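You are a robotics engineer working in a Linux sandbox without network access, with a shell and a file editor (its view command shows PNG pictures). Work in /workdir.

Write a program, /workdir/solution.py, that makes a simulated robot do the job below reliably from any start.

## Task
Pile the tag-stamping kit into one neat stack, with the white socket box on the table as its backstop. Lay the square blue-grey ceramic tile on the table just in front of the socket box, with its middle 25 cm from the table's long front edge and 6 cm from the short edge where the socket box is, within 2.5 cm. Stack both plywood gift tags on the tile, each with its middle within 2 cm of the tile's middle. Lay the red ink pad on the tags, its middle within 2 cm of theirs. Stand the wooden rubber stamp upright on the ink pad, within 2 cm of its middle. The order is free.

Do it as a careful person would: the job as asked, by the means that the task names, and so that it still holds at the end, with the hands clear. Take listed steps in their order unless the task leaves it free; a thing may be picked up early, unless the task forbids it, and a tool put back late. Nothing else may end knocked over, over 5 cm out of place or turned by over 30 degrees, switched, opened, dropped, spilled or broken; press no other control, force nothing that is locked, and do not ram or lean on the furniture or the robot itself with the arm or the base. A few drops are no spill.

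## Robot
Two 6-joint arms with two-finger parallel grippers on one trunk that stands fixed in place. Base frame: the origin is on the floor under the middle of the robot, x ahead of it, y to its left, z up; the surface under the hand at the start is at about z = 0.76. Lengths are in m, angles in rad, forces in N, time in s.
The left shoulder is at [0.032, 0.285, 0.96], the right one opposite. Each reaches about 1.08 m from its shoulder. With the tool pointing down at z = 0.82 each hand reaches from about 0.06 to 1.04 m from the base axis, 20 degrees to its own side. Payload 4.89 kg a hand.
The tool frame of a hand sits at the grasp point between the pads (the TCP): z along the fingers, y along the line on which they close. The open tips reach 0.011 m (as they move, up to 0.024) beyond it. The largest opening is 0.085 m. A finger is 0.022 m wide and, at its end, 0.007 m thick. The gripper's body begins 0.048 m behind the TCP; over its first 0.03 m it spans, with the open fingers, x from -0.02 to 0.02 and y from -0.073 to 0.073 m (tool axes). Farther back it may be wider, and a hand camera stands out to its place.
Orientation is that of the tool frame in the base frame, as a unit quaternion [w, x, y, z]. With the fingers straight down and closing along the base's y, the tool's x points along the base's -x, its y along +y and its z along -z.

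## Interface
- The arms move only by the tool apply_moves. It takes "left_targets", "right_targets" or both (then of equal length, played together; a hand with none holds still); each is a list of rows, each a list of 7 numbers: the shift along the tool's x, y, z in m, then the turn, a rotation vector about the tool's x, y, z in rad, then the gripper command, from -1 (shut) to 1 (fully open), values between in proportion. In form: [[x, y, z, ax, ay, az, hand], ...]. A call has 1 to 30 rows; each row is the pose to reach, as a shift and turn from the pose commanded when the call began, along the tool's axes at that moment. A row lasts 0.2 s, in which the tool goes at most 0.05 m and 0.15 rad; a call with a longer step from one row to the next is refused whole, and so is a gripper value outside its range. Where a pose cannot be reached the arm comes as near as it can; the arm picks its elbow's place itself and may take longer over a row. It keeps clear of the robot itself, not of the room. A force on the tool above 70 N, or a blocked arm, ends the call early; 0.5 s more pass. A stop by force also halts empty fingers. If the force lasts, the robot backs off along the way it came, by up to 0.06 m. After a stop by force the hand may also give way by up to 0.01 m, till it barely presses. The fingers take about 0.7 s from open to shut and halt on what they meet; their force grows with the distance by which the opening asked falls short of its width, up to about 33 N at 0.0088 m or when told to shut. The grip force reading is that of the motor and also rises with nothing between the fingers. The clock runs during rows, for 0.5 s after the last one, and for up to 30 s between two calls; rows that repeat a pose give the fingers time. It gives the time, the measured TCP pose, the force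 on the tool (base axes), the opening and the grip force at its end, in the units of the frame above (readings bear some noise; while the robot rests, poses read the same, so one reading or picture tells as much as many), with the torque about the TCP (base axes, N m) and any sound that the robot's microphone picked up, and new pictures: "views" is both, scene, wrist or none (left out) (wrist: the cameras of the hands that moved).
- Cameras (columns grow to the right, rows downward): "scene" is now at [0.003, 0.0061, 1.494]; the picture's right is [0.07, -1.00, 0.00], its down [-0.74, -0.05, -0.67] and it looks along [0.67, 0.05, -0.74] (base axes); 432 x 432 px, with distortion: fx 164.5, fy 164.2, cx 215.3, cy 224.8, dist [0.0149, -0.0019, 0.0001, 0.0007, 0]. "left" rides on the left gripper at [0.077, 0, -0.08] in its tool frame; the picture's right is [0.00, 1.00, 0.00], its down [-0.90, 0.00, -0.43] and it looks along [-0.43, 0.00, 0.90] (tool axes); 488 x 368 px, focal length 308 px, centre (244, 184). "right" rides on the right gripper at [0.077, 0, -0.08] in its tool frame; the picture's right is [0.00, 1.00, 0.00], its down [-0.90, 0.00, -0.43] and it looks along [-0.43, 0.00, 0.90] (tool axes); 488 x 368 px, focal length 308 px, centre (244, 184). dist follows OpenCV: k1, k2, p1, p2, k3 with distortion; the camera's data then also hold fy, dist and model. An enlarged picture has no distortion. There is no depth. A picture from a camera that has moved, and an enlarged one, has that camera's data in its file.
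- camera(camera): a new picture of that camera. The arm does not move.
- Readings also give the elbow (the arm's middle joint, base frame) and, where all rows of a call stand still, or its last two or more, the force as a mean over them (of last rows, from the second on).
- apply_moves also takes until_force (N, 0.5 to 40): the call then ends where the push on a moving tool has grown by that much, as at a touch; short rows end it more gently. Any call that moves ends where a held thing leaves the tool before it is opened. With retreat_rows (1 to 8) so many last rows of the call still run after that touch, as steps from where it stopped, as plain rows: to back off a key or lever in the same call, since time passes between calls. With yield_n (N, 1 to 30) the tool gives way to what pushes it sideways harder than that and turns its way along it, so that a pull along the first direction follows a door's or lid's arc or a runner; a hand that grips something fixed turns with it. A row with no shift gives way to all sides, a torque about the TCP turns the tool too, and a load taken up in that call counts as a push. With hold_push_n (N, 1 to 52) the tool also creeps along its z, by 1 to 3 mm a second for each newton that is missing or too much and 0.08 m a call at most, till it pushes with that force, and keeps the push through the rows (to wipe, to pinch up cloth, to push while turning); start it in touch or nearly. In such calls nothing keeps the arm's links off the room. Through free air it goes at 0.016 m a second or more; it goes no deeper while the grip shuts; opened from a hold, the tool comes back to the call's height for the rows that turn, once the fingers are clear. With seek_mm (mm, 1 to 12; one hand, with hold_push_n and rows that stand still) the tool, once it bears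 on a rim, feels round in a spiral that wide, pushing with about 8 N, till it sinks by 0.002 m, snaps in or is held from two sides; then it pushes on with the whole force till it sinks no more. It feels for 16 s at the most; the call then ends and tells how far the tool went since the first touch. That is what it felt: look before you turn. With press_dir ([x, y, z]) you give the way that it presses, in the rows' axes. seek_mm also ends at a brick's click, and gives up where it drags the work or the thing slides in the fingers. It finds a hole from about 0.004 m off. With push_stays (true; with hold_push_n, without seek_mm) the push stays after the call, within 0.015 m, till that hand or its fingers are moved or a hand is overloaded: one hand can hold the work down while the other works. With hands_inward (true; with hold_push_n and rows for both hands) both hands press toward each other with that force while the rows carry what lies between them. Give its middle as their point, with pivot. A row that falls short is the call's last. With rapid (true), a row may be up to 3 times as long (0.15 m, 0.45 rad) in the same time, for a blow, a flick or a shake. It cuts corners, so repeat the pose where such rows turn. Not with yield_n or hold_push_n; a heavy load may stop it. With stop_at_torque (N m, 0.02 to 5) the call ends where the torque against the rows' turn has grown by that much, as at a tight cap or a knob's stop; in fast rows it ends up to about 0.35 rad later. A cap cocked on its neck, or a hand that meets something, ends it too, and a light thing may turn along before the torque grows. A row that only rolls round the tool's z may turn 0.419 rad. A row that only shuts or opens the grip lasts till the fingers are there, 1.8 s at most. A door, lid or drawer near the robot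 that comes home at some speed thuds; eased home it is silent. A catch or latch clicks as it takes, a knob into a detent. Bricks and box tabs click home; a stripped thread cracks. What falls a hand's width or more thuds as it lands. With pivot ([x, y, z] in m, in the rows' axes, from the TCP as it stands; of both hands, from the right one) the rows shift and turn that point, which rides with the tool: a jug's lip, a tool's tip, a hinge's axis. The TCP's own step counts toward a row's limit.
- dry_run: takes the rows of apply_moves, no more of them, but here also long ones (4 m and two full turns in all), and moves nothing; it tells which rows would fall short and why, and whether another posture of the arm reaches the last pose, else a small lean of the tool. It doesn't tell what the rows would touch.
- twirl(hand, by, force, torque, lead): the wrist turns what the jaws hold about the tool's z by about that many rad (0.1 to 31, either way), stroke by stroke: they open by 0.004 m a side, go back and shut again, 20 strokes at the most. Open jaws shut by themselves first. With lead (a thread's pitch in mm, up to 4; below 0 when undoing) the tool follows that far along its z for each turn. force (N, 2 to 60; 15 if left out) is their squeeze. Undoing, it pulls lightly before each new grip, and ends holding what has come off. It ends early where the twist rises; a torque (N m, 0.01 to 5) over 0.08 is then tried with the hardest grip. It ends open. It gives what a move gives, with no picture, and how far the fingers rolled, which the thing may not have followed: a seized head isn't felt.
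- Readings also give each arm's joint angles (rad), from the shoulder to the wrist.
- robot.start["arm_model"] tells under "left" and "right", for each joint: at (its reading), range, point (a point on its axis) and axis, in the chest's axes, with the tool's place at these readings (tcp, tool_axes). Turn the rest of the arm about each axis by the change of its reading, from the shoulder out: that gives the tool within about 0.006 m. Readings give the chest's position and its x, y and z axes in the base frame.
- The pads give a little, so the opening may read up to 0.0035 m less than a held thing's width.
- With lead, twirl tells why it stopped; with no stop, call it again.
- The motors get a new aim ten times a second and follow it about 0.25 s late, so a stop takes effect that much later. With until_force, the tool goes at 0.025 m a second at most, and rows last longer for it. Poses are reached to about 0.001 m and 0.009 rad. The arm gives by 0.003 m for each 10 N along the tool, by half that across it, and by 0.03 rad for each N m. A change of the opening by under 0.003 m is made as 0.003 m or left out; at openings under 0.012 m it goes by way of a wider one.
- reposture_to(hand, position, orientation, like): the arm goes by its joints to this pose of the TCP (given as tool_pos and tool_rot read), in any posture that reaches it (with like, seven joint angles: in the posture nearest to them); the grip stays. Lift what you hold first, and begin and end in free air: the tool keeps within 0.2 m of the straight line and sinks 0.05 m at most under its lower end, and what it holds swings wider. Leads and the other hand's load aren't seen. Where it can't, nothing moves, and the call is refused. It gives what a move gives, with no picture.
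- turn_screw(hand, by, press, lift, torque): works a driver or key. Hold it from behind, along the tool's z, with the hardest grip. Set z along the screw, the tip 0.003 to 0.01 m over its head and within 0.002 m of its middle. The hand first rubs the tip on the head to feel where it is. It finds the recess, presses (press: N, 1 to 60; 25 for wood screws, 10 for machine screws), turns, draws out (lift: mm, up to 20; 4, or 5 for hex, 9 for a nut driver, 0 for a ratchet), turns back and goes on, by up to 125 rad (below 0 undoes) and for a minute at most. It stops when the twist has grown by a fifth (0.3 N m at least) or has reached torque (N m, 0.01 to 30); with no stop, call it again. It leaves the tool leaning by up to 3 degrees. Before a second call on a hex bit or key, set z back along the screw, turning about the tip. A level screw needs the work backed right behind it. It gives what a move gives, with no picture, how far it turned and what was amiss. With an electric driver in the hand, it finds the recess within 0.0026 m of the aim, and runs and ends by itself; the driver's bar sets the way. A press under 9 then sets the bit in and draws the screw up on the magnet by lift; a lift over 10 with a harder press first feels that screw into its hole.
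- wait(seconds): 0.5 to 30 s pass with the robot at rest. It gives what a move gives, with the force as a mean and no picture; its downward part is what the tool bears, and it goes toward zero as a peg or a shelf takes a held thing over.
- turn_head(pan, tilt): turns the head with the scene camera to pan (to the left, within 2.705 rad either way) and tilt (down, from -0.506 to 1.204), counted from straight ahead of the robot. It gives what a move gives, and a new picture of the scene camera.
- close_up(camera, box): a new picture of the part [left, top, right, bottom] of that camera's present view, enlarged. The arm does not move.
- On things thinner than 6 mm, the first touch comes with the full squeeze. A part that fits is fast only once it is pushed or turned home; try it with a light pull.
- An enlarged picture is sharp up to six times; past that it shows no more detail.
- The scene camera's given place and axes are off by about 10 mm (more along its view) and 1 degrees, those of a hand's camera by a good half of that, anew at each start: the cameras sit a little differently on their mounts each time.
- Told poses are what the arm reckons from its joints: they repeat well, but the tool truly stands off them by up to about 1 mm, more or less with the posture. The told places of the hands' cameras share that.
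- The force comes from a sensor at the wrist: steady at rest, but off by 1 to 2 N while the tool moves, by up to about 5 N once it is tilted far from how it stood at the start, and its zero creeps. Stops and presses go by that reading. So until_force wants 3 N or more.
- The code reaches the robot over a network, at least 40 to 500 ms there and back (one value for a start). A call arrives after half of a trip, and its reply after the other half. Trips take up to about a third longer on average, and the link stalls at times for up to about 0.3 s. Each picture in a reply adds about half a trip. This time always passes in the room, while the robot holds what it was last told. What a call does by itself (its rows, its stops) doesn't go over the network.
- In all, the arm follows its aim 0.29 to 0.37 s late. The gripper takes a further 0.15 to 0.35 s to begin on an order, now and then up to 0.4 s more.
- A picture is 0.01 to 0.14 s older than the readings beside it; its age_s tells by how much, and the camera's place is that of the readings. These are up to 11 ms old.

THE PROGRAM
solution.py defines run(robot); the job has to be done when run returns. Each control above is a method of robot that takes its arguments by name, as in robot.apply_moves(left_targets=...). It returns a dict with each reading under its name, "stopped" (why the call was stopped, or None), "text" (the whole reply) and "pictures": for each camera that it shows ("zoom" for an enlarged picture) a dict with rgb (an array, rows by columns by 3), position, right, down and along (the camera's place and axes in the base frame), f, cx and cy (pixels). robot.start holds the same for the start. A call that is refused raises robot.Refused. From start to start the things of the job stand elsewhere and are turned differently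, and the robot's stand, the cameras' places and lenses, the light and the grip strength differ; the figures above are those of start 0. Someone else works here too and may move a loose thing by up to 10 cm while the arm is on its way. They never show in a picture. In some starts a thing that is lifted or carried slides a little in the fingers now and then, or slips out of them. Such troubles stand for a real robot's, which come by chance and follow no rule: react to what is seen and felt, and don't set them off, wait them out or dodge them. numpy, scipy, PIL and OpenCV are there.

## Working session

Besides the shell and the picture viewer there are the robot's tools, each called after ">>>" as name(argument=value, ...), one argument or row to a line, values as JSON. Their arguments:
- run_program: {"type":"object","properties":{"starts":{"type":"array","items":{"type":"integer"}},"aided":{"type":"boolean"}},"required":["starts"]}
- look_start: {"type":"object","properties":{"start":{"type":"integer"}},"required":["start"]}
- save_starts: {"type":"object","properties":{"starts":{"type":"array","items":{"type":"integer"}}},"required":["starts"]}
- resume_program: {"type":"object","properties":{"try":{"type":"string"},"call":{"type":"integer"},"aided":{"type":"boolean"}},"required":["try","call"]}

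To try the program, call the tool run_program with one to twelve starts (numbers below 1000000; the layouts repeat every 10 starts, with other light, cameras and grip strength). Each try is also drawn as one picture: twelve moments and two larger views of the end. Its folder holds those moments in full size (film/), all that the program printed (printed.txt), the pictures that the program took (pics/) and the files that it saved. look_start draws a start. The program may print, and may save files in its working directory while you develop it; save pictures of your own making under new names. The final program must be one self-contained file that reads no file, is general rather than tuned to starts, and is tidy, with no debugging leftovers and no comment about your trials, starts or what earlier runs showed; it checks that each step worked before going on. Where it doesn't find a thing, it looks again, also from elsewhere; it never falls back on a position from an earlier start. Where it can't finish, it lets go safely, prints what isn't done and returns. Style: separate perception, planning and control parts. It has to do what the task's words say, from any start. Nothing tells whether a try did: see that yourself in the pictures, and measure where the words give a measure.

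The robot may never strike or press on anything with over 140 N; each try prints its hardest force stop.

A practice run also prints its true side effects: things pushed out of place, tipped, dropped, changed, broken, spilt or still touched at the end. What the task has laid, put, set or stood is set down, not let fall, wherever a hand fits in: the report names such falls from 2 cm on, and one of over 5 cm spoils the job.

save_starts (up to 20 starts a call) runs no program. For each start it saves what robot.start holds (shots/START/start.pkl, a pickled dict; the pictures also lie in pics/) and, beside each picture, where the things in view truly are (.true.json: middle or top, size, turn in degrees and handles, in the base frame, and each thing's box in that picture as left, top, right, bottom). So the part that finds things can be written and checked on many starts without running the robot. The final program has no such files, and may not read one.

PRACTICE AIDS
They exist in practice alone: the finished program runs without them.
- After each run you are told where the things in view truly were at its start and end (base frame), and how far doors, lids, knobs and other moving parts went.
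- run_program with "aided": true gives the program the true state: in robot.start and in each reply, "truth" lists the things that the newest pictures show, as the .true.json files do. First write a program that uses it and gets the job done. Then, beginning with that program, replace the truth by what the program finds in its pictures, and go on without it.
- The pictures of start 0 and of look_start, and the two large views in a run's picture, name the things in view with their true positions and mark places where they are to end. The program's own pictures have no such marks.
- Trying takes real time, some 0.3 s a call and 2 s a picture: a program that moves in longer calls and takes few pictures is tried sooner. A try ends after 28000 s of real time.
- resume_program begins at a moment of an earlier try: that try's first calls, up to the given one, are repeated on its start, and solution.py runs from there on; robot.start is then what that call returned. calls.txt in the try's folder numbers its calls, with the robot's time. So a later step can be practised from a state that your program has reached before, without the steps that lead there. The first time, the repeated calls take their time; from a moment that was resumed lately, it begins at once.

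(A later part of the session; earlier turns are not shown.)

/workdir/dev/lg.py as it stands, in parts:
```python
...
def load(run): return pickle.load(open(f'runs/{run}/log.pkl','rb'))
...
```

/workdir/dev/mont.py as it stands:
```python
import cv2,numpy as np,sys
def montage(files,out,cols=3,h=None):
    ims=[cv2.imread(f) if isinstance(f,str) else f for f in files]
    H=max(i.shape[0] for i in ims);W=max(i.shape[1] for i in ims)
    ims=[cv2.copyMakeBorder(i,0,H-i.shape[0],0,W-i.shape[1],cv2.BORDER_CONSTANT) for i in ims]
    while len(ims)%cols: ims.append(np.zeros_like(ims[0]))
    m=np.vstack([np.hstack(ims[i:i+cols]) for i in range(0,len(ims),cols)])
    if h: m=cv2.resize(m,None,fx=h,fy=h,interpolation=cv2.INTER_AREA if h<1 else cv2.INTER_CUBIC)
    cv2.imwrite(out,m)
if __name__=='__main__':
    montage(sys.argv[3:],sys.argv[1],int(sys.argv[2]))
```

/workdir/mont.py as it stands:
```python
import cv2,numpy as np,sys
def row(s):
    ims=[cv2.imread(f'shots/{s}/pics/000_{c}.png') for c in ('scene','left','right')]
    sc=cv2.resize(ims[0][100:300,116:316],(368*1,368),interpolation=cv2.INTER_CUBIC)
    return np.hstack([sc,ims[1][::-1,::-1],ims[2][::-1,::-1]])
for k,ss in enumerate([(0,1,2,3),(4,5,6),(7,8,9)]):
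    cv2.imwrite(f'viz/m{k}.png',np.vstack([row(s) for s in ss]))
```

```bash
cd /workdir && cat dev/exp_base.py dev/e2.py dev/reach0.py; cat runs/004_start0/printed.txt | head -60
```

```text
import numpy as np, pickle
from scipy.spatial.transform import Rotation as Rot

R0 = np.diag([-1.0, 1.0, -1.0])
def orient(h, t=0.0, r=0.0):
    return Rot.from_euler('ZY', [h, -t]).as_matrix() @ R0 @ Rot.from_euler('x', r).as_matrix()

class H:
    def __init__(s, robot, side):
        s.robot, s.side, s.grip = robot, side, 1.0
        s.ang = np.zeros(3)
        s.upd(robot.start)
    def upd(s, r):
        s.r = r
        s.pos = np.array(r[s.side + '_tool_pos']); q = r[s.side + '_tool_rot']
        s.R = Rot.from_quat([q[1], q[2], q[3], q[0]]).as_matrix()
        s.w = r[s.side + '_width']; s.f = np.array(r[s.side + '_force'])
    def go(s, p=None, ang=None, w=None, step=0.04, hold=0, views='none', **kw):
        p = s.pos.copy() if p is None else np.array(p, float)
        ang = s.ang.copy() if ang is None else np.array(list(ang) + [0] * (3 - len(ang)), float)
        if w is not None: s.grip = float(np.clip(w / 0.0425 - 1, -1, 1))
        n = max(1, int(np.ceil(max(np.linalg.norm(p - s.pos) / step, np.linalg.norm(ang - s.ang) / 0.12))))
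        pts = [(s.pos + (p - s.pos) * k / n, s.ang + (ang - s.ang) * k / n) for k in range(1, n + 1)] + [(p, ang)] * hold
        while pts:
            ch, pts = pts[:30], pts[30:]
            rows = [list(s.R.T @ (q - s.pos)) + list(Rot.from_matrix(s.R.T @ orient(*a)).as_rotvec()) + [s.grip] for q, a in ch]
            r = s.robot.apply_moves(**{s.side + '_targets': [[float(v) for v in x] for x in rows]}, views=views if not pts else 'none', **kw)
            s.upd(r)
            if r['stopped']: break
        s.ang = ang
        return r
    def rep(s, tag=''):
        r = s.r
        print(tag, 't', r['clock'], 'pos', s.pos, 'w', s.w, 'f', s.f, 'gf', r[s.side + '_grasp_force'], 'q', r[s.side + '_joint angles'], r['stopped'])
LOG = []
def ext(w): return float(np.interp(w, [0, .025, .035, .05, .06, .075, .0853], [.024, .024, .023, .0209, .0189, .0145, .0109]))
def stretch(side, p, z):
    s = 1 if side == 'left' else -1
    W = p - 0.242 * z - np.array([0.06, 0.42 * s, 0.96])
    d = np.hypot(*W[:2]); a = np.arctan2(W[1], W[0]) + s * np.arcsin(0.134 / d)
    r = np.array([np.cos(a), np.sin(a), 0]); n = np.array([-r[1], r[0], 0])
    l = np.cross(z, n); l /= np.linalg.norm(l)
    if l @ r < 0: l = -l
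    J = W - 0.1 * l
    return np.hypot(J @ r, J[2])
def keep(tag, r):
    LOG.append(dict(tag=tag, r={k: v for k, v in r.items() if k != 'text'}))
    pickle.dump(LOG, open('log.pkl', 'wb'))
    return r
def run(robot):
    R = H(robot, 'right'); L = H(robot, 'left')
    keep('start', robot.start)
    T = robot.start['truth']
    tb = [t for t in T if 'table' in t['name']][0]
    A = np.array([1, 1, 0]) / 2 ** .5; B = np.array([1, -1, 0]) / 2 ** .5
    C = np.array(tb['top']) - A * 0.70 - B * 0.385
    def tp(a, b, z=0): return C + a * A + b * B + [0, 0, z]
    def view(hand, tag, aim, h, t, dist):
        Rm = orient(np.radians(h), np.radians(t))
        d = Rm @ np.array([-np.sin(.36), 0, np.cos(.36)])
        p = aim - d * dist - Rm @ np.array([0.077, 0, -0.08])
        print(tag, p.round(3), stretch(hand.side, p, Rm[:, 2]).round(3))
        hand.go(p, np.radians([h, t])); keep(tag, robot.camera(camera=hand.side))
    L.go([0.45, 0.5, 1.1]); R.go([0.45, -0.5, 1.12])
    keep('scene', robot.turn_head(pan=0.0, tilt=0.72))
    keep('scenezoom', robot.close_up(camera='scene', box=[140, 140, 290, 290]))
    view(R, 'R1', tp(.15, .15), 0, 20, 0.55)
    view(R, 'R2', tp(.15, .2), 45, 10, 0.42)
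    view(R, 'R3', tp(.12, .18), -45, 15, 0.42)
    view(R, 'R4', tp(.12, .17), -120, -10, 0.33)
    R.go([0.6, -0.3, 1.1], [-.8]); R.go([0.45, -0.5, 1.12], [0])
    view(L, 'L1', tp(.42, .17), -45, 15, 0.48)
    view(L, 'L2', tp(.40, .18), 15, 15, 0.45)
    L.go([0.45, 0.5, 1.1], [0])
    things = {}
    for e in LOG:
        for t in e['r']['truth']:
            things[(t['name'], tuple(t.get('centre', [0])))] = t
    goal = tp(0.06, 0.243); level = 0
    for name, w, pre, hgt, up in (('drip tile', .075, .085, .006, .001), ('plywood gift tag', .05, .062, .003, 0.0), ('ink pad', .06, .076, .015, .002), ('rubber stamp', .026, .045, .065, .003)):
        for t in [t for t in things.values() if t['name'] == name]:
            p = np.array(t['centre']); p[2] = 0.76
            tilt = next((a for a in np.radians([0, 5, 10, 15]) if stretch('right', p + [0, 0, .07], orient(np.pi / 4, a)[:, 2]) < .811), None)
            if tilt is None: print('skip', name); continue
            def tcp(q, h, w): return q - orient(h, tilt)[:, 2] * ext(w) + [0, 0, 0.011 * np.sin(tilt)]
            h = np.pi / 4
            R.go(tcp(p, h, pre) + [-.02, -.02, .12], [h, tilt], w=pre)
            r = keep('hover', R.go(tcp(p, h, pre) + [0, 0, .05 if hgt < .05 else .08], views='wrist'))
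            now = min((x for x in r['truth'] if x['name'] == name), key=lambda x: np.linalg.norm(np.array(x['centre']) - p), default=None)
            if now is None or np.linalg.norm((np.array(now['centre']) - p)[:2]) > .003:
                print('MOVED', t, now); continue
            R.go(tcp(p, h, pre) + [0, 0, .005], step=.02)
            R.go(tcp(p, h, pre) - [0, 0, .004], step=.001, until_force=3.5); R.rep('touch ' + name)
            dz = R.pos[2] - tcp(p, h, pre)[2]; print('   dz', dz)
            if dz > .002: R.go(R.pos + [0, 0, .1]); continue
            R.go(tcp(p, h, w) + [0, 0, dz + up]); R.rep('raised')
            R.go(w=w - .012, hold=4); R.rep('closed')
            z0 = R.pos[2]
            r = keep('lifted', R.go(R.pos + [0, 0, level + .02], step=.01, views='wrist')); R.rep('lifted')
            if r['stopped']: R.go(R.pos + [0, 0, .1], w=.085); continue
            q = tcp(goal, -h, w); q[2] = R.pos[2]
            r = keep('carried', R.go(q, [-h, tilt], step=.02, views='wrist')); R.rep('carried')
            print('   ', [x for x in r['truth'] if x['name'] == name])
            if r['stopped']: R.go(R.pos + [0, 0, .1], w=.085); continue
            q[2] = z0 + level
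            R.go(q + [0, 0, .005], step=.01)
            R.go(q - [0, 0, .004], step=.001, until_force=3.5); R.rep('set'); print('   dz', R.pos[2] - q[2])
            R.go(w=min(.085, w + .012), hold=3)
            keep('placed', R.go(R.pos + [0, 0, .08], step=.02, views='wrist'))
            level += hgt
            R.go(R.pos + [0, 0, .04])
    R.go([0.6, -0.4, 1.1], [0])
    keep('end', robot.close_up(camera='scene', box=[200, 180, 290, 270]))
import pickle,json,numpy as np
from scipy.spatial.transform import Rotation as R
st=pickle.load(open('shots/0/start.pkl','rb'))
def geom(side):
    m=st['arm_model'][side]; P=np.array(m['point']);A=np.array(m['axis'])
    n=A[1]
    print(side,'upper',np.linalg.norm(np.cross(P[3]-P[1],n)),'fore',np.linalg.norm(np.cross(P[4]-P[3],n)),'offs',[(P[i]-P[0])@n for i in (1,3,4,5,6)],'link',(P[6]-P[5])@A[5],'tool',np.linalg.norm(np.cross(np.array(m['tcp'])-P[5],A[5])))
geom('left');geom('right')
def stretch(side,p,z):
    s=1 if side=='left' else -1
    W=p-0.242*z-np.array([0.06,0.42*s,0.96])
    d=np.hypot(*W[:2]); a=np.arctan2(W[1],W[0])+s*np.arcsin(0.134/d)
    r=np.array([np.cos(a),np.sin(a),0]); n=np.array([-r[1],r[0],0])
    l=np.cross(z,n); l/=np.linalg.norm(l)
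    if l@r<0:l=-l
    J=W-0.1*l
    return np.hypot(J@r,J[2]), J[2]+0.96
for s in range(10):
    th={}
    for c in ('scene','left','right'):
        for t in json.load(open(f'shots/{s}/pics/000_{c}.true.json'))['things']:
            th[(t['name'],tuple(t.get('centre',t.get('top'))))]=t
    for t in th.values():
        if t['name'] not in('drip tile','plywood gift tag','ink pad','rubber stamp'):continue
        p=np.array(t['centre']);p[2]=0.78
        out=[]
        for side in('left','right'):
            best=None
            for tilt in range(0,70,2):
                a=np.radians(tilt); z=np.array([np.sin(a)*.707,np.sin(a)*.707,-np.cos(a)])
                q=p.copy(); q-=z*0.015; q[2]=0.765+0.018*np.cos(a)
                if stretch(side,q,z)[0]<0.810: best=tilt;break
            out.append(best)
        print(s,t['name'],p[:2],out)
print()
import itertools
for name,c in (('0',(0.994,0.119)),('1',(1.064,0.189)),('4',(1.027,0.031)),('6',(1.022,0.126)),('7',(1.017,.287)),('9',(1.091,0.26))):
  for side in ('left','right'):
    res=[]
    for off,dyaw,roll,tilt in itertools.product((0,-.01,-.02,-.03),(0,10,20),(0,4,8),range(0,56,5)):
        sg=-1
        a=np.radians(45+sg*dyaw)
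        L=np.array([np.cos(a),np.sin(a),0]); V=np.array([L[1],-L[0],0])
        t=np.radians(tilt); r=np.radians(roll)
        z=L*np.sin(t)+np.array([0,0,-np.cos(t)])
        z=z*np.cos(r)+V*np.sin(r)
        tip=np.array([c[0]+off*.707,c[1]+off*.707,0.762+0.011*np.sin(t)+0.035*np.sin(r)])
        q=tip-z*0.019
        s_,zj=stretch(side,q,z)
        if s_<0.812: res.append((abs(off)*500+dyaw*1.0+roll*3+tilt*0.7,off,dyaw,roll,tilt,round(zj,3)))
    res.sort(); print(name,side,res[:3])
R1 [ 0.435 -0.057  1.129] 0.508
R2 [ 0.64  -0.18   1.056] 0.573
R3 [0.587 0.007 1.044] 0.642
R4 [ 0.685 -0.093  0.992] 0.615
L1 [0.768 0.251 1.093] 0.662
L2 [0.73  0.056 1.068] 0.687
touch drip tile t 54.5 pos [0.7184 0.046  0.7709] w 0.0853 f [0.2 0.  0.7] gf 0.1 q [0.449, 0.97, 0.0, 1.098, 2.07, 1.573, -0.337] stopped in row 9 (right hand): the force on the tool changed by as much as was asked; the commanded pose now lies on the row's line, as far along as the tool got
   dz -0.00010485436893203914
raised t 56.0 pos [0.7175 0.0459 0.7751] w 0.0853 f [-0.1  0.3  0.2] gf 0.0 q [0.45, 0.963, 0.0, 1.101, 2.066, 1.573, -0.328] None
closed t 58.1 pos [0.7176 0.046  0.7751] w 0.0748 f [-0.1  0.3  0.5] gf 32.5 q [0.45, 0.963, 0.0, 1.1, 2.065, 1.573, -0.337] None
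lifted t 60.0 pos [0.7174 0.0459 0.7954] w 0.0748 f [ 0.   0.1 -0.5] gf 32.3 q [0.449, 0.942, 0.0, 1.084, 2.019, 1.569, -0.339] None
carried t 64.1 pos [ 0.6924 -0.1829  0.7958] w 0.0748 f [-7.3  8.3 -0.8] gf 33.2 q [0.157, 0.674, 0.0, 1.6, 2.267, 1.569, 0.953] None
    [{'name': 'drip tile', 'centre': [0.693, -0.183, 0.784], 'size': [0.075, 0.075, 0.006], 'yaw': 134.0, 'tilt': 1, 'foot_top_z': [0.78, 0.787]}]
set t 67.8 pos [ 0.6945 -0.1841  0.7806] w 0.0752 f [-1.5  2.2 -0.2] gf 32.6 q [0.157, 0.696, 0.0, 1.613, 2.314, 1.573, 0.948] stopped in row 5 (right hand): the force on the tool changed by as much as was asked; the commanded pose now lies on the row's line, as far along as the tool got
   dz 0.005499999999999949
touch plywood gift tag t 83.5 pos [ 0.6346 -0.1248  0.7783] w 0.0624 f [-0.4  0.3  0.8] gf 0.5 q [0.267, 0.648, 0.0, 1.714, 2.361, 1.571, -0.52] stopped in row 9 (right hand): the force on the tool changed by as much as was asked; the commanded pose now lies on the row's line, as far along as the tool got
   dz -1.333333333330966e-05
raised t 84.9 pos [ 0.6334 -0.1248  0.7804] w 0.0624 f [-0.2  0.1  0.2] gf 0.0 q [0.267, 0.642, 0.0, 1.717, 2.36, 1.571, -0.52] None
closed t 87.7 pos [ 0.6337 -0.1248  0.7812] w 0.05 f [-0.5  0.2  0.4] gf 32.8 q [0.267, 0.641, 0.0, 1.716, 2.358, 1.571, -0.52] None
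lifted t 89.4 pos [ 0.6336 -0.1246  0.8063] w 0.05 f [-0.2  0.2 -0.4] gf 32.5 q [0.265, 0.6, 0.0, 1.705, 2.306, 1.571, -0.52] None
carried t 93.6 pos [ 0.6946 -0.1871  0.8063] w 0.05 f [-0.2  0.4 -0.2] gf 32.7 q [0.152, 0.656, 0.0, 1.6, 2.257, 1.569, 0.935] None
    [{'name': 'plywood gift tag', 'centre': [0.695, -0.187, 0.787], 'size': [0.09, 0.05, 0.003], 'yaw': 135.0, 'tilt': 0, 'foot_top_z': [0.785, 0.789]}, {'name': 'plywood gift tag', 'centre': [0.557, -0.071, 0.761], 'size': [0.09, 0.05, 0.003], 'yaw': -135.0, 'tilt': 0, 'foot_top_z': [0.76, 0.763]}]
set t 97.2 pos [ 0.6957 -0.1859  0.7921] w 0.05 f [-0.9  0.4  1.3] gf 32.2 q [0.154, 0.681, 0.0, 1.602, 2.283, 1.571, 0.937] stopped in row 4 (right hand): the force on the tool changed by as much as was asked; the commanded pose now lies on the row's line, as far along as the tool got
   dz 0.0049000000000000155
touch plywood gift tag t 113.5 pos [ 0.5571 -0.0713  0.7787] w 0.0619 f [-0.7  0.5  1.4] gf 0.1 q [0.387, 0.581, 0.0, 1.838, 2.419, 1.566, -0.401] stopped in row 9 (right hand): the force on the tool changed by as much as was asked; the commanded pose now lies on the row's line, as far along as the tool got
   dz 0.0003866666666666463
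raised t 114.9 pos [ 0.5572 -0.0715  0.7808] w 0.0619 f [-0.2  0.3  0.1] gf 0.1 q [0.386, 0.578, 0.0, 1.838, 2.414, 1.564, -0.401] None
closed t 117.0 pos [ 0.5572 -0.0714  0.7813] w 0.05 f [-0.6  0.1  1.5] gf 32.9 q [0.391, 0.576, 0.0, 1.84, 2.419, 1.574, -0.398] None
lifted t 118.8 pos [ 0.5568 -0.0712  0.8098] w 0.05 f [ 0.1  0.1 -0.6] gf 32.3 q [0.389, 0.527, 0.0, 1.822, 2.344, 1.571, -0.391] None
carried t 122.9 pos [ 0.6951 -0.1854  0.81  ] w 0.05 f [-0.4  0.3  0. ] gf 32.9 q [0.155, 0.653, 0.0, 1.595, 2.25, 1.573, 0.941] None
    [{'name': 'plywood gift tag', 'centre': [0.696, -0.186, 0.771], 'size': [0.09, 0.05, 0.003], 'yaw': 135.0, 'tilt': 4, 'foot_top_z': [0.766, 0.775]}, {'name': 'plywood gift tag', 'centre': [0.695, -0.185, 0.79], 'size': [0.09, 0.05, 0.003], 'yaw': 135.0, 'tilt': 0, 'foot_top_z': [0.789, 0.792]}]
set t 126.7 pos [ 0.6951 -0.1855  0.7945] w 0.05 f [-0.5  1.3  2.6] gf 33.2 q [0.155, 0.675, 0.0, 1.602, 2.279, 1.571, 0.939] stopped in row 5 (right hand): the force on the tool changed by as much as was asked; the commanded pose now lies on the row's line, as far along as the tool got
   dz 0.0041999999999999815
skip ink pad
MOVED {'name': 'rubber stamp', 'centre': [0.739, -0.051, 0.792], 'size': [0.05, 0.026, 0.065], 'yaw': -135.0, 'tilt': 0, 'foot_top_z': [0.76, 0.825]} {'name': 'rubber stamp', 'centre': [0.689, -0.269, 0.776], 'size': [0.05, 0.026, 0.065], 'yaw': -157.0, 'tilt': 100, 'foot_top_z': [0.751, 0.8]}
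```

View /workdir/viz/a.png

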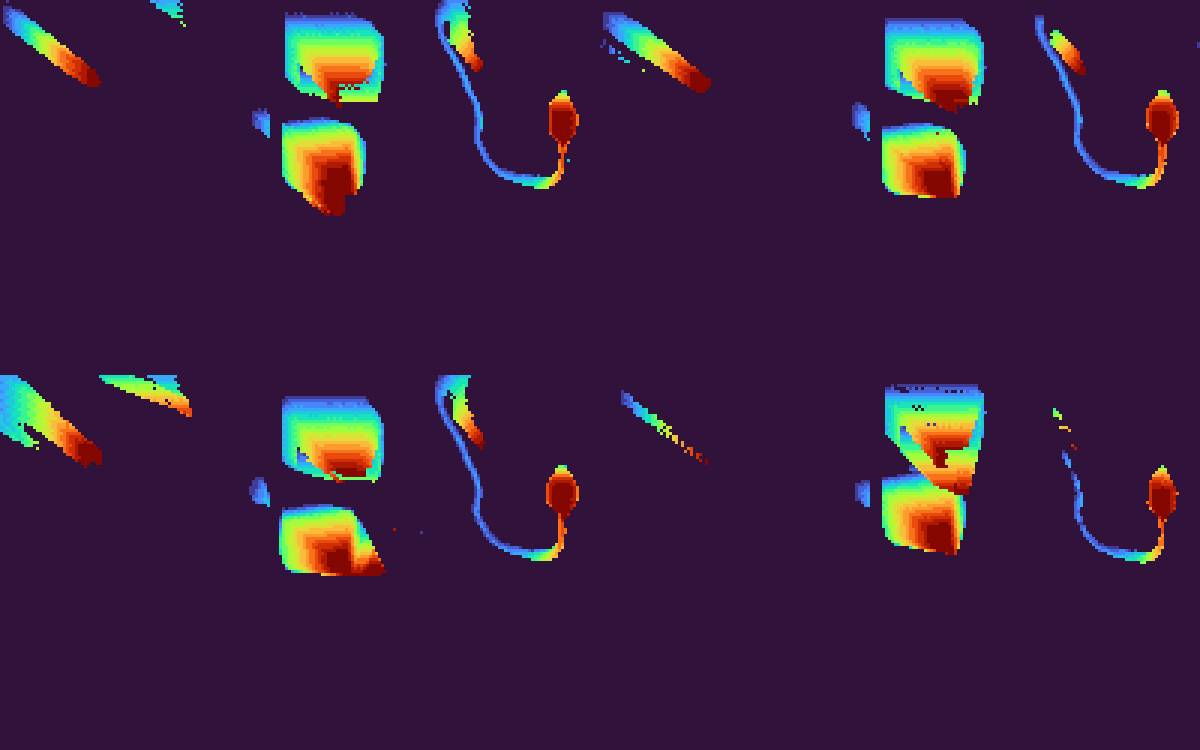

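View /workdir/start0/pics/000_scene.png

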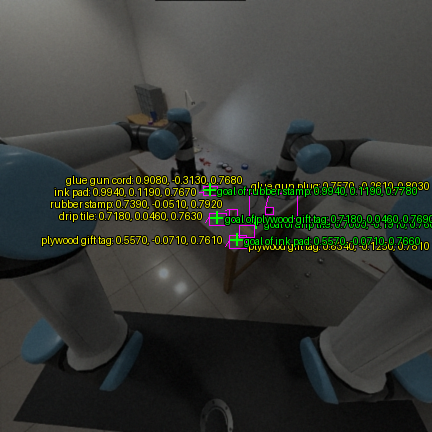

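```bash
cd /workdir && cat dev/lg.py && python3 dev/lg.py 004_start5 3 2,3,4,5,6,7
```

```text
import pickle,sys,cv2,numpy as np
sys.path.insert(0,'dev')
from mont import montage
def load(run): return pickle.load(open(f'runs/{run}/log.pkl','rb'))
if __name__=='__main__':
    L=load(sys.argv[1]); ims=[]
    for i,e in enumerate(L):
        if str(i) not in sys.argv[3].split(','): continue
        for c,p in e['r']['pictures'].items():
            im=np.ascontiguousarray(p['rgb'][:,:,::-1]); cv2.putText(im,f"{i} {e['tag']}",(5,15),0,.5,(0,255,0)); ims.append(im)
    print([(i,e['tag']) for i,e in enumerate(L)])
    montage(ims,'viz/a.png',int(sys.argv[2]))
[(0, 'start'), (1, 'scene'), (2, 'scenezoom'), (3, 'R1'), (4, 'R2'), (5, 'R3'), (6, 'R4'), (7, 'L1'), (8, 'L2'), (9, 'hover'), (10, 'lifted'), (11, 'carried'), (12, 'placed'), (13, 'hover'), (14, 'lifted'), (15, 'carried'), (16, 'placed'), (17, 'hover'), (18, 'lifted'), (19, 'carried'), (20, 'placed'), (21, 'hover'), (22, 'lifted'), (23, 'carried'), (24, 'placed'), (25, 'hover'), (26, 'lifted'), (27, 'carried'), (28, 'placed'), (29, 'end')]
```

View /workdir/viz/a.png

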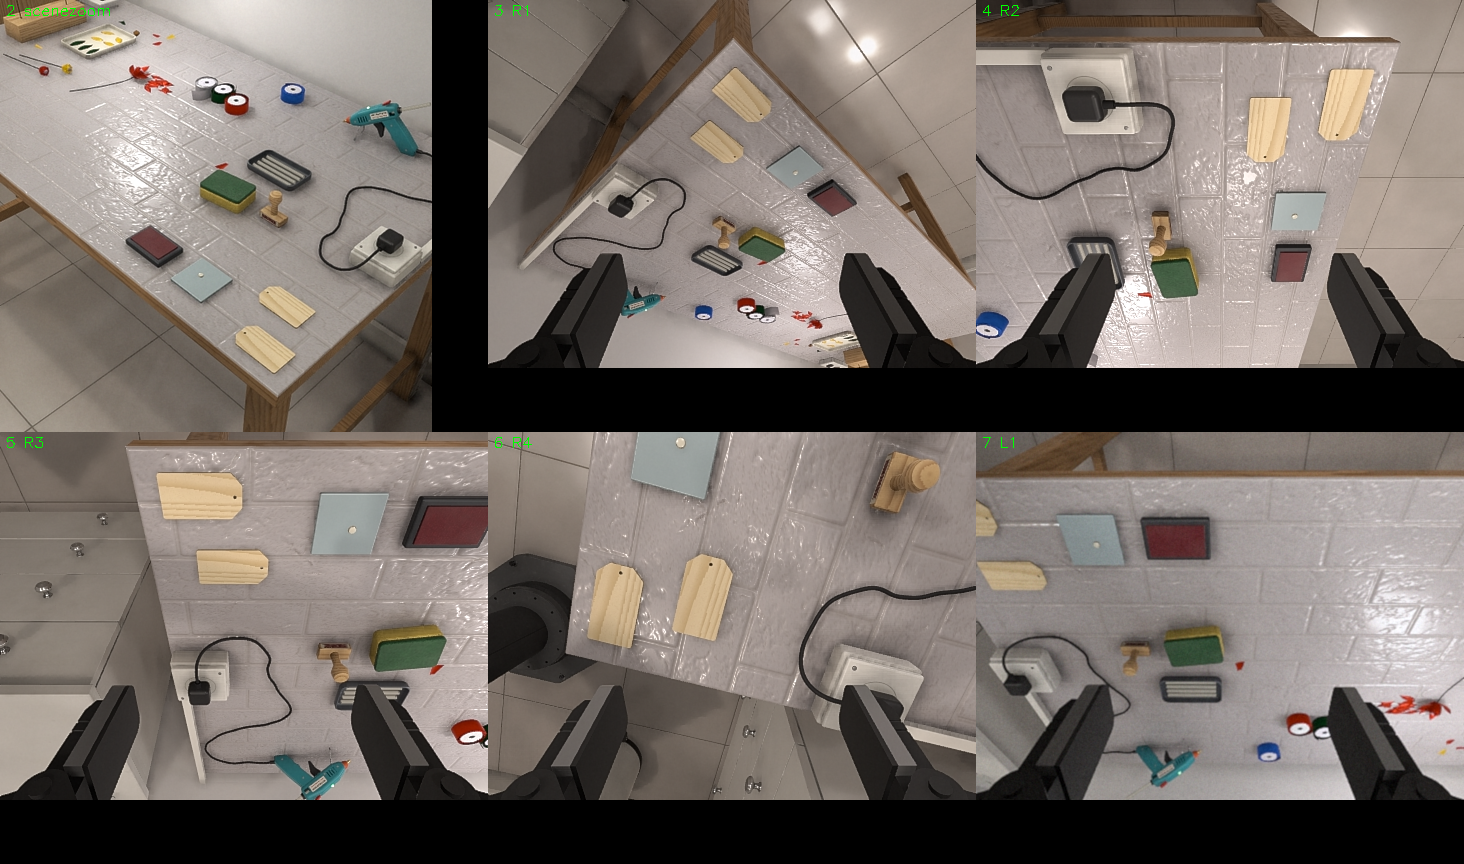

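```bash
cd /workdir && cat > dev/layouts.py <<'E'
import json,numpy as np,pickle
A=np.array([1,1,0])/2**.5;B=np.array([1,-1,0])/2**.5
def layout(s):
    th={}
    for c in ('scene','left','right'):
        for t in json.load(open(f'shots/{s}/pics/000_{c}.true.json'))['things']:
            th[(t['name'],tuple(t.get('centre',t.get('top'))))]=t
    tb=[t for t in th.values() if 'table' in t['name']][0]
    C=np.array(tb['top'])-.7*A-.385*B
    return C,[t for t in th.values() if t['name'] in('drip tile','plywood gift tag','ink pad','rubber stamp')],th
if __name__=='__main__':
  for s in range(10):
    C,T,_=layout(s)
    print(s,C[:2].round(3),' '.join('%s(%.3f,%.3f)'%(t['name'].split()[-1],(t['centre']-C)@A,(t['centre']-C)@B) for t in sorted(T,key=lambda t:t['name'])))
E
python3 dev/layouts.py; tail -30 runs/005_start9/printed.txt | cut -c1-200
```

```text
0 [ 0.481 -0.057] tile(0.240,0.095) pad(0.487,0.239) tag(0.060,0.157) tag(0.044,0.064) stamp(0.187,0.179)
1 [ 0.587 -0.021] tile(0.240,0.083) pad(0.486,0.189) tag(0.173,0.179) tag(0.085,0.116) stamp(0.303,0.181)
2 [ 0.516 -0.021] tile(0.414,0.121) pad(0.551,0.099) tag(0.339,0.215) tag(0.090,0.058) stamp(0.337,0.075)
3 [ 0.552 -0.057] tile(0.318,0.098) pad(0.185,0.178) tag(0.072,0.173) tag(0.111,0.043) stamp(0.343,0.165)
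4 [ 0.552 -0.057] tile(0.425,0.120) pad(0.398,0.274) tag(0.275,0.275) tag(0.159,0.150) stamp(0.397,0.043)
5 [ 0.516 -0.092] tile(0.240,0.081) pad(0.357,0.077) tag(0.106,0.139) tag(0.073,0.049) stamp(0.263,0.290)
6 [ 0.552 -0.057] tile(0.240,0.142) pad(0.462,0.203) tag(0.095,0.162) tag(0.084,0.109) stamp(0.270,0.051)
7 [ 0.587 -0.021] tile(0.240,0.120) pad(0.522,0.087) tag(0.186,0.212) tag(0.086,0.044) stamp(0.107,0.170)
8 [ 0.587 -0.021] tile(0.240,0.096) pad(0.373,0.087) tag(0.216,0.212) tag(0.099,0.071) stamp(0.075,0.183)
9 [ 0.552 -0.057] tile(0.240,0.082) pad(0.605,0.157) tag(0.066,0.176) tag(0.053,0.114) stamp(0.158,0.125)
R2 [ 0.762 -0.2    1.012] 0.669
R3 [ 0.712 -0.075  1.004] 0.673
R4 [ 0.775 -0.147  0.963] 0.662
pushed t 50.9 pos [ 0.8701 -0.1986  0.7857] w 0.0039 f [-0.5  0.3  0.4] gf 0.0 q [0.106, 1.038, 0.0, 0.922, 1.96, 1.569, 0.703] None
R2 [ 0.762 -0.2    1.012] 0.669
R3 [ 0.712 -0.075  1.004] 0.673
R4 [ 0.775 -0.147  0.963] 0.662
pushed t 80.5 pos [ 0.8947 -0.1793  0.7857] w 0.0036 f [-0.1 -0.2  0.8] gf 0.0 q [0.126, 1.126, 0.0, 0.744, 1.869, 1.567, 0.723] None
R2 [ 0.762 -0.2    1.012] 0.669
R3 [ 0.712 -0.075  1.004] 0.673
R4 [ 0.775 -0.147  0.963] 0.662
touch t 106.9 pos [ 0.6704 -0.0999  0.7852] w 0.0409 f [ 0.1 -0.8  1.5] gf 0.6 q [0.286, 0.714, 0.0, 1.562, 2.274, 1.569, 1.072] stopped in row 9 (right hand): the force on the tool changed by as much
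press t 107.9 pos [ 0.6705 -0.0998  0.7852] w 0.0409 f [ 0.  -0.7  3.5] gf 0.2 q [0.29, 0.714, 0.0, 1.56, 2.271, 1.576, 1.075] None
slid t 109.9 pos [ 0.6638 -0.0791  0.7849] w 0.0409 f [ 1.3 -2.   5.7] gf 0.8 q [0.319, 0.721, 0.0, 1.55, 2.271, 1.569, 1.105] None
{'name': 'plywood gift tag', 'centre': [0.67, -0.1, 0.761], 'size': [0.09, 0.05, 0.003], 'yaw': -135.0, 'tilt': 0, 'foot_top_z': [0.76, 0.763]} [{'name': 'plywood gift tag', 'centre': [0.723, -0.134, 
stamp [0.669 0.05  0.893] 0.662
stamp [ 0.669 -0.116  0.893] 0.427
stretch 0.8073355151796644 0.8044762592686256
 t 132.6 pos [0.699 0.3   0.999] w 0.0851 f [ 0.7  0.3 -0.3] gf 0.0 q [-0.019, 0.389, 0.0, 1.471, 1.861, 1.578, -2.723] None
 t 135.2 pos [1.021  0.2451 0.9015] w 0.0851 f [ 1.2 -1.6 -0.6] gf 0.1 q [0.136, 1.134, 0.0, 0.77, 2.597, 1.955, -2.709] None
 t 137.1 pos [1.0719 0.2465 0.8218] w 0.0851 f [ 2.2 -1.5 -0.2] gf 0.1 q [0.129, 1.447, 0.0, 0.344, 2.496, 1.96, -2.723] None
[1.07115447 0.24621735 0.78231282]
down t 139.6 pos [1.071  0.2465 0.7826] w 0.0851 f [ 2.1 -1.7  0.3] gf 0.1 q [0.129, 1.51, 0.0, 0.309, 2.519, 1.958, -2.723] None
closed t 141.6 pos [1.0712 0.2465 0.7846] w 0.0644 f [ 1.4 -1.   2.2] gf 25.9 q [0.129, 1.508, 0.0, 0.311, 2.519, 1.958, -2.723] None
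lifted t 143.5 pos [1.061  0.2463 0.8027] w 0.0641 f [ 2.3 -1.9 -1.7] gf 26.4 q [0.131, 1.415, 0.0, 0.456, 2.569, 1.96, -2.721] None
[{'name': 'ink pad', 'centre': [1.083, 0.262, 0.785], 'size': [0.09, 0.06, 0.015], 'yaw': -143.0, 'tilt': 1, 'foot_top_z': [0.776, 0.794]}]
carried t 146.7 pos [0.9114 0.1461 0.8018] w 0.0641 f [ 2.1 -1.9 -0.6] gf 25.5 q [0.288, 1.094, 0.0, 1.145, 2.889, 2.059, -2.585] None
[{'name': 'ink pad', 'centre': [0.934, 0.162, 0.784], 'size': [0.09, 0.06, 0.015], 'yaw': -143.0, 'tilt': 1, 'foot_top_z': [0.776, 0.792]}]
set t 149.9 pos [0.9111 0.1462 0.7849] w 0.0636 f [ 2.  -1.1  0.8] gf 26.2 q [0.29, 1.122, 0.0, 1.14, 2.911, 2.061, -2.587] stopped in row 12 (left hand): the force on the tool changed by as much as w
[{'name': 'ink pad', 'centre': [0.933, 0.162, 0.767], 'size': [0.09, 0.06, 0.015], 'yaw': -143.0, 'tilt': 0, 'foot_top_z': [0.76, 0.775]}]
```

```bash
cd /workdir && sed -n 20,80p dev/e3.py; python3 - <<'E'
import pickle,numpy as np
L=pickle.load(open('runs/005_start9/log.pkl','rb'))
for i in (21,22,25):
    r=L[i]['r'];print(L[i]['tag'],r['left_tool_pos'],r['left_tool_rot'],r['left_joint angles'],r['left_elbow'])
print(L[0]['r']['arm_model']['left'])
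E
```

```text
    tb = [t for t in T if 'table' in t['name']][0]
    A = np.array([1, 1, 0]) / 2 ** .5; B = np.array([1, -1, 0]) / 2 ** .5
    C = np.array(tb['top']) - A * 0.70 - B * 0.385
    def tp(a, b, z=0): return C + a * A + b * B + [0, 0, z]
    def view(hand, tag, aim, h, t, dist):
        Rm = orient(np.radians(h), np.radians(t))
        d = Rm @ np.array([-np.sin(.36), 0, np.cos(.36)])
        p = aim - d * dist - Rm @ np.array([0.077, 0, -0.08])
        print(tag, p.round(3), stretch(hand.side, p, Rm[:, 2]).round(3))
        hand.go(p, np.radians([h, t])); keep(tag, robot.camera(camera=hand.side))

    def views3():
        R.go([*R.pos[:2], .95])
        view(R, 'R2', tp(.12, .25), 45, 5, 0.36)
        view(R, 'R3', tp(.10, .22), -45, 10, 0.36)
        view(R, 'R4', tp(.10, .22), -120, -10, 0.30)
    def find(name, r): return [t for t in r['truth'] if t['name'] == name]
    L.go([0.45, 0.5, 1.1])
    views3()
    T = [t for e in LOG for t in e['r']['truth']]
    for a0, a1 in (((.105, .235), (.13, .295)), ((.11, .235), (.125, .325)), ((.11, .24), (.155, .33))):
        R.go(tp(*a0, .15), [-.6], w=0.004)
        R.go(tp(*a0, .0255), step=.02)
        R.go(tp(*a1, .0255), step=.005, views='wrist'); R.rep('pushed'); keep('push', R.r)
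        R.go(tp(*a0, .0255), step=.005)
        R.go(tp(*a0, .15), w=.085)
        views3()
    # slide a tag
    tag = min([t for t in T if 'tag' in t['name']], key=lambda t: t['centre'][0])
    p = np.array(tag['centre']); p[2] = .763
    R.go(p + [0, 0, .15], [-np.pi / 4], w=.04)
    R.go(p + [0, 0, ext(.04) + .005], step=.02)
    R.go(p + [0, 0, ext(.04) - .005], step=.001, until_force=3.5); R.rep('touch')
    R.go(R.pos - [0, 0, .001]); R.rep('press')
    R.go(R.pos - B * .02 + A * 0.01 - [0, 0, .001], step=.004); R.rep('slid')
    r = keep('slid', R.go(R.pos + [0, 0, .08], views='wrist')); print(tag, find(tag['name'], r))
    # stamp from the side
    st = [t for t in T if 'stamp' in t['name']][0]; p = np.array(st['centre'])
    R.go(R.pos + [0, 0, .1], w=.085)
    view(R, 'stamp', p, -45, 45, .25)
    R.go([*R.pos[:2], 1.0])
    view(R, 'stamp', p, 45, 45, .25)
    R.go([*R.pos[:2], 1.0]); R.go([0.45, -0.5, 1.12], [0])
    keep('scene', robot.turn_head(pan=0.0, tilt=0.72))
    r = keep('scenezoom', robot.close_up(camera='scene', box=[140, 140, 290, 290]))
    pad = find('ink pad', r)[0]; p = np.array(pad['centre']); p[2] = .76
    h, t = np.radians([25 - 180, -45]); M = orient(h, t)
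    tip = p - A * .012 + [0, 0, .011 * np.sin(-t) + .002]
    q = tip - M[:, 2] * ext(.064); print('stretch', stretch('left', q, M[:, 2]), stretch('left', q + [0, 0, .05], M[:, 2]))
    L.go([.7, .3, 1.0], [h, 0]); L.rep()
    L.go(q + [-.05, 0, .12], [h, t]); L.rep()
    keep('hover', L.go(q + [0, 0, .04], step=.02, views='wrist')); L.rep(); print(q)
    L.go(q, step=.005); L.rep('down')
    keep('closed', L.go(w=.045, hold=5, views='wrist')); L.rep('closed')
    r = keep('lifted', L.go(L.pos + [-.01, 0, .02], step=.005, views='wrist')); L.rep('lifted'); print(find('ink pad', r))
    keep('scenezoom', robot.close_up(camera='scene', box=[130, 130, 240, 240]))
    r = keep('carried', L.go(L.pos + [-.15, -.1, 0], step=.02, views='wrist')); L.rep('carried'); print(find('ink pad', r))
    L.go(L.pos - [0, 0, .03], step=.002, until_force=3.5); L.rep('set')
    L.go(w=.085, hold=3)
    r = keep('placed', L.go(L.pos + [0, 0, .08], step=.02, views='wrist')); print(find('ink pad', r))
hover [1.0719, 0.2465, 0.8218] [-0.083, 0.901, 0.199, 0.376] [0.129, 1.447, 0.0, 0.344, 2.496, 1.96, -2.723] [0.477, 0.3591, 1.0131]
closed [1.0712, 0.2465, 0.7846] [-0.083, 0.902, 0.2, 0.373] [0.129, 1.508, 0.0, 0.311, 2.519, 1.958, -2.723] [0.48, 0.359, 0.9869]
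carried [0.9114, 0.1461, 0.8018] [-0.083, 0.901, 0.199, 0.376] [0.288, 1.094, 0.0, 1.145, 2.889, 2.059, -2.585] [0.4199, 0.3061, 1.1549]
{'at': [0.0939, 0.30351, 0.0, 1.51983, 1.82352, 1.5708, 0.09355], 'range': [[-2.96706, 2.96706], [-1.65806, 1.95477], [0.0, 0.0], [0.03491, 2.86234], [-1.15192, 4.76475], [-2.96706, 2.96706], [-3.05433, 3.05433]], 'point': [[0.06, 0.42, 0.0], [0.0471, 0.2826, 0.0], [0.0471, 0.2826, 0.0], [0.1858, 0.4011, 0.4056], [0.5637, 0.3655, 0.3076], [0.5518, 0.2391, 0.3076], [0.6514, 0.2297, 0.2076]], 'axis': [[0.0, 0.0, -1.0], [0.0937, 0.9956, 0.0], [0.0, 0.0, 0.0], [0.0937, 0.9956, 0.0], [-0.0937, -0.9956, 0.0], [0.9956, -0.0937, 0.0001], [-0.0002, -0.0001, 1.0]], 'slides': [False, False, False, False, False, False, False], 'tcp': [0.6514, 0.2298, 0.0656], 'tool_axes': [[-1.0, 0.0002, -0.0002], [0.0002, 1.0, 0.0001], [0.0002, 0.0001, -1.0]]}
```

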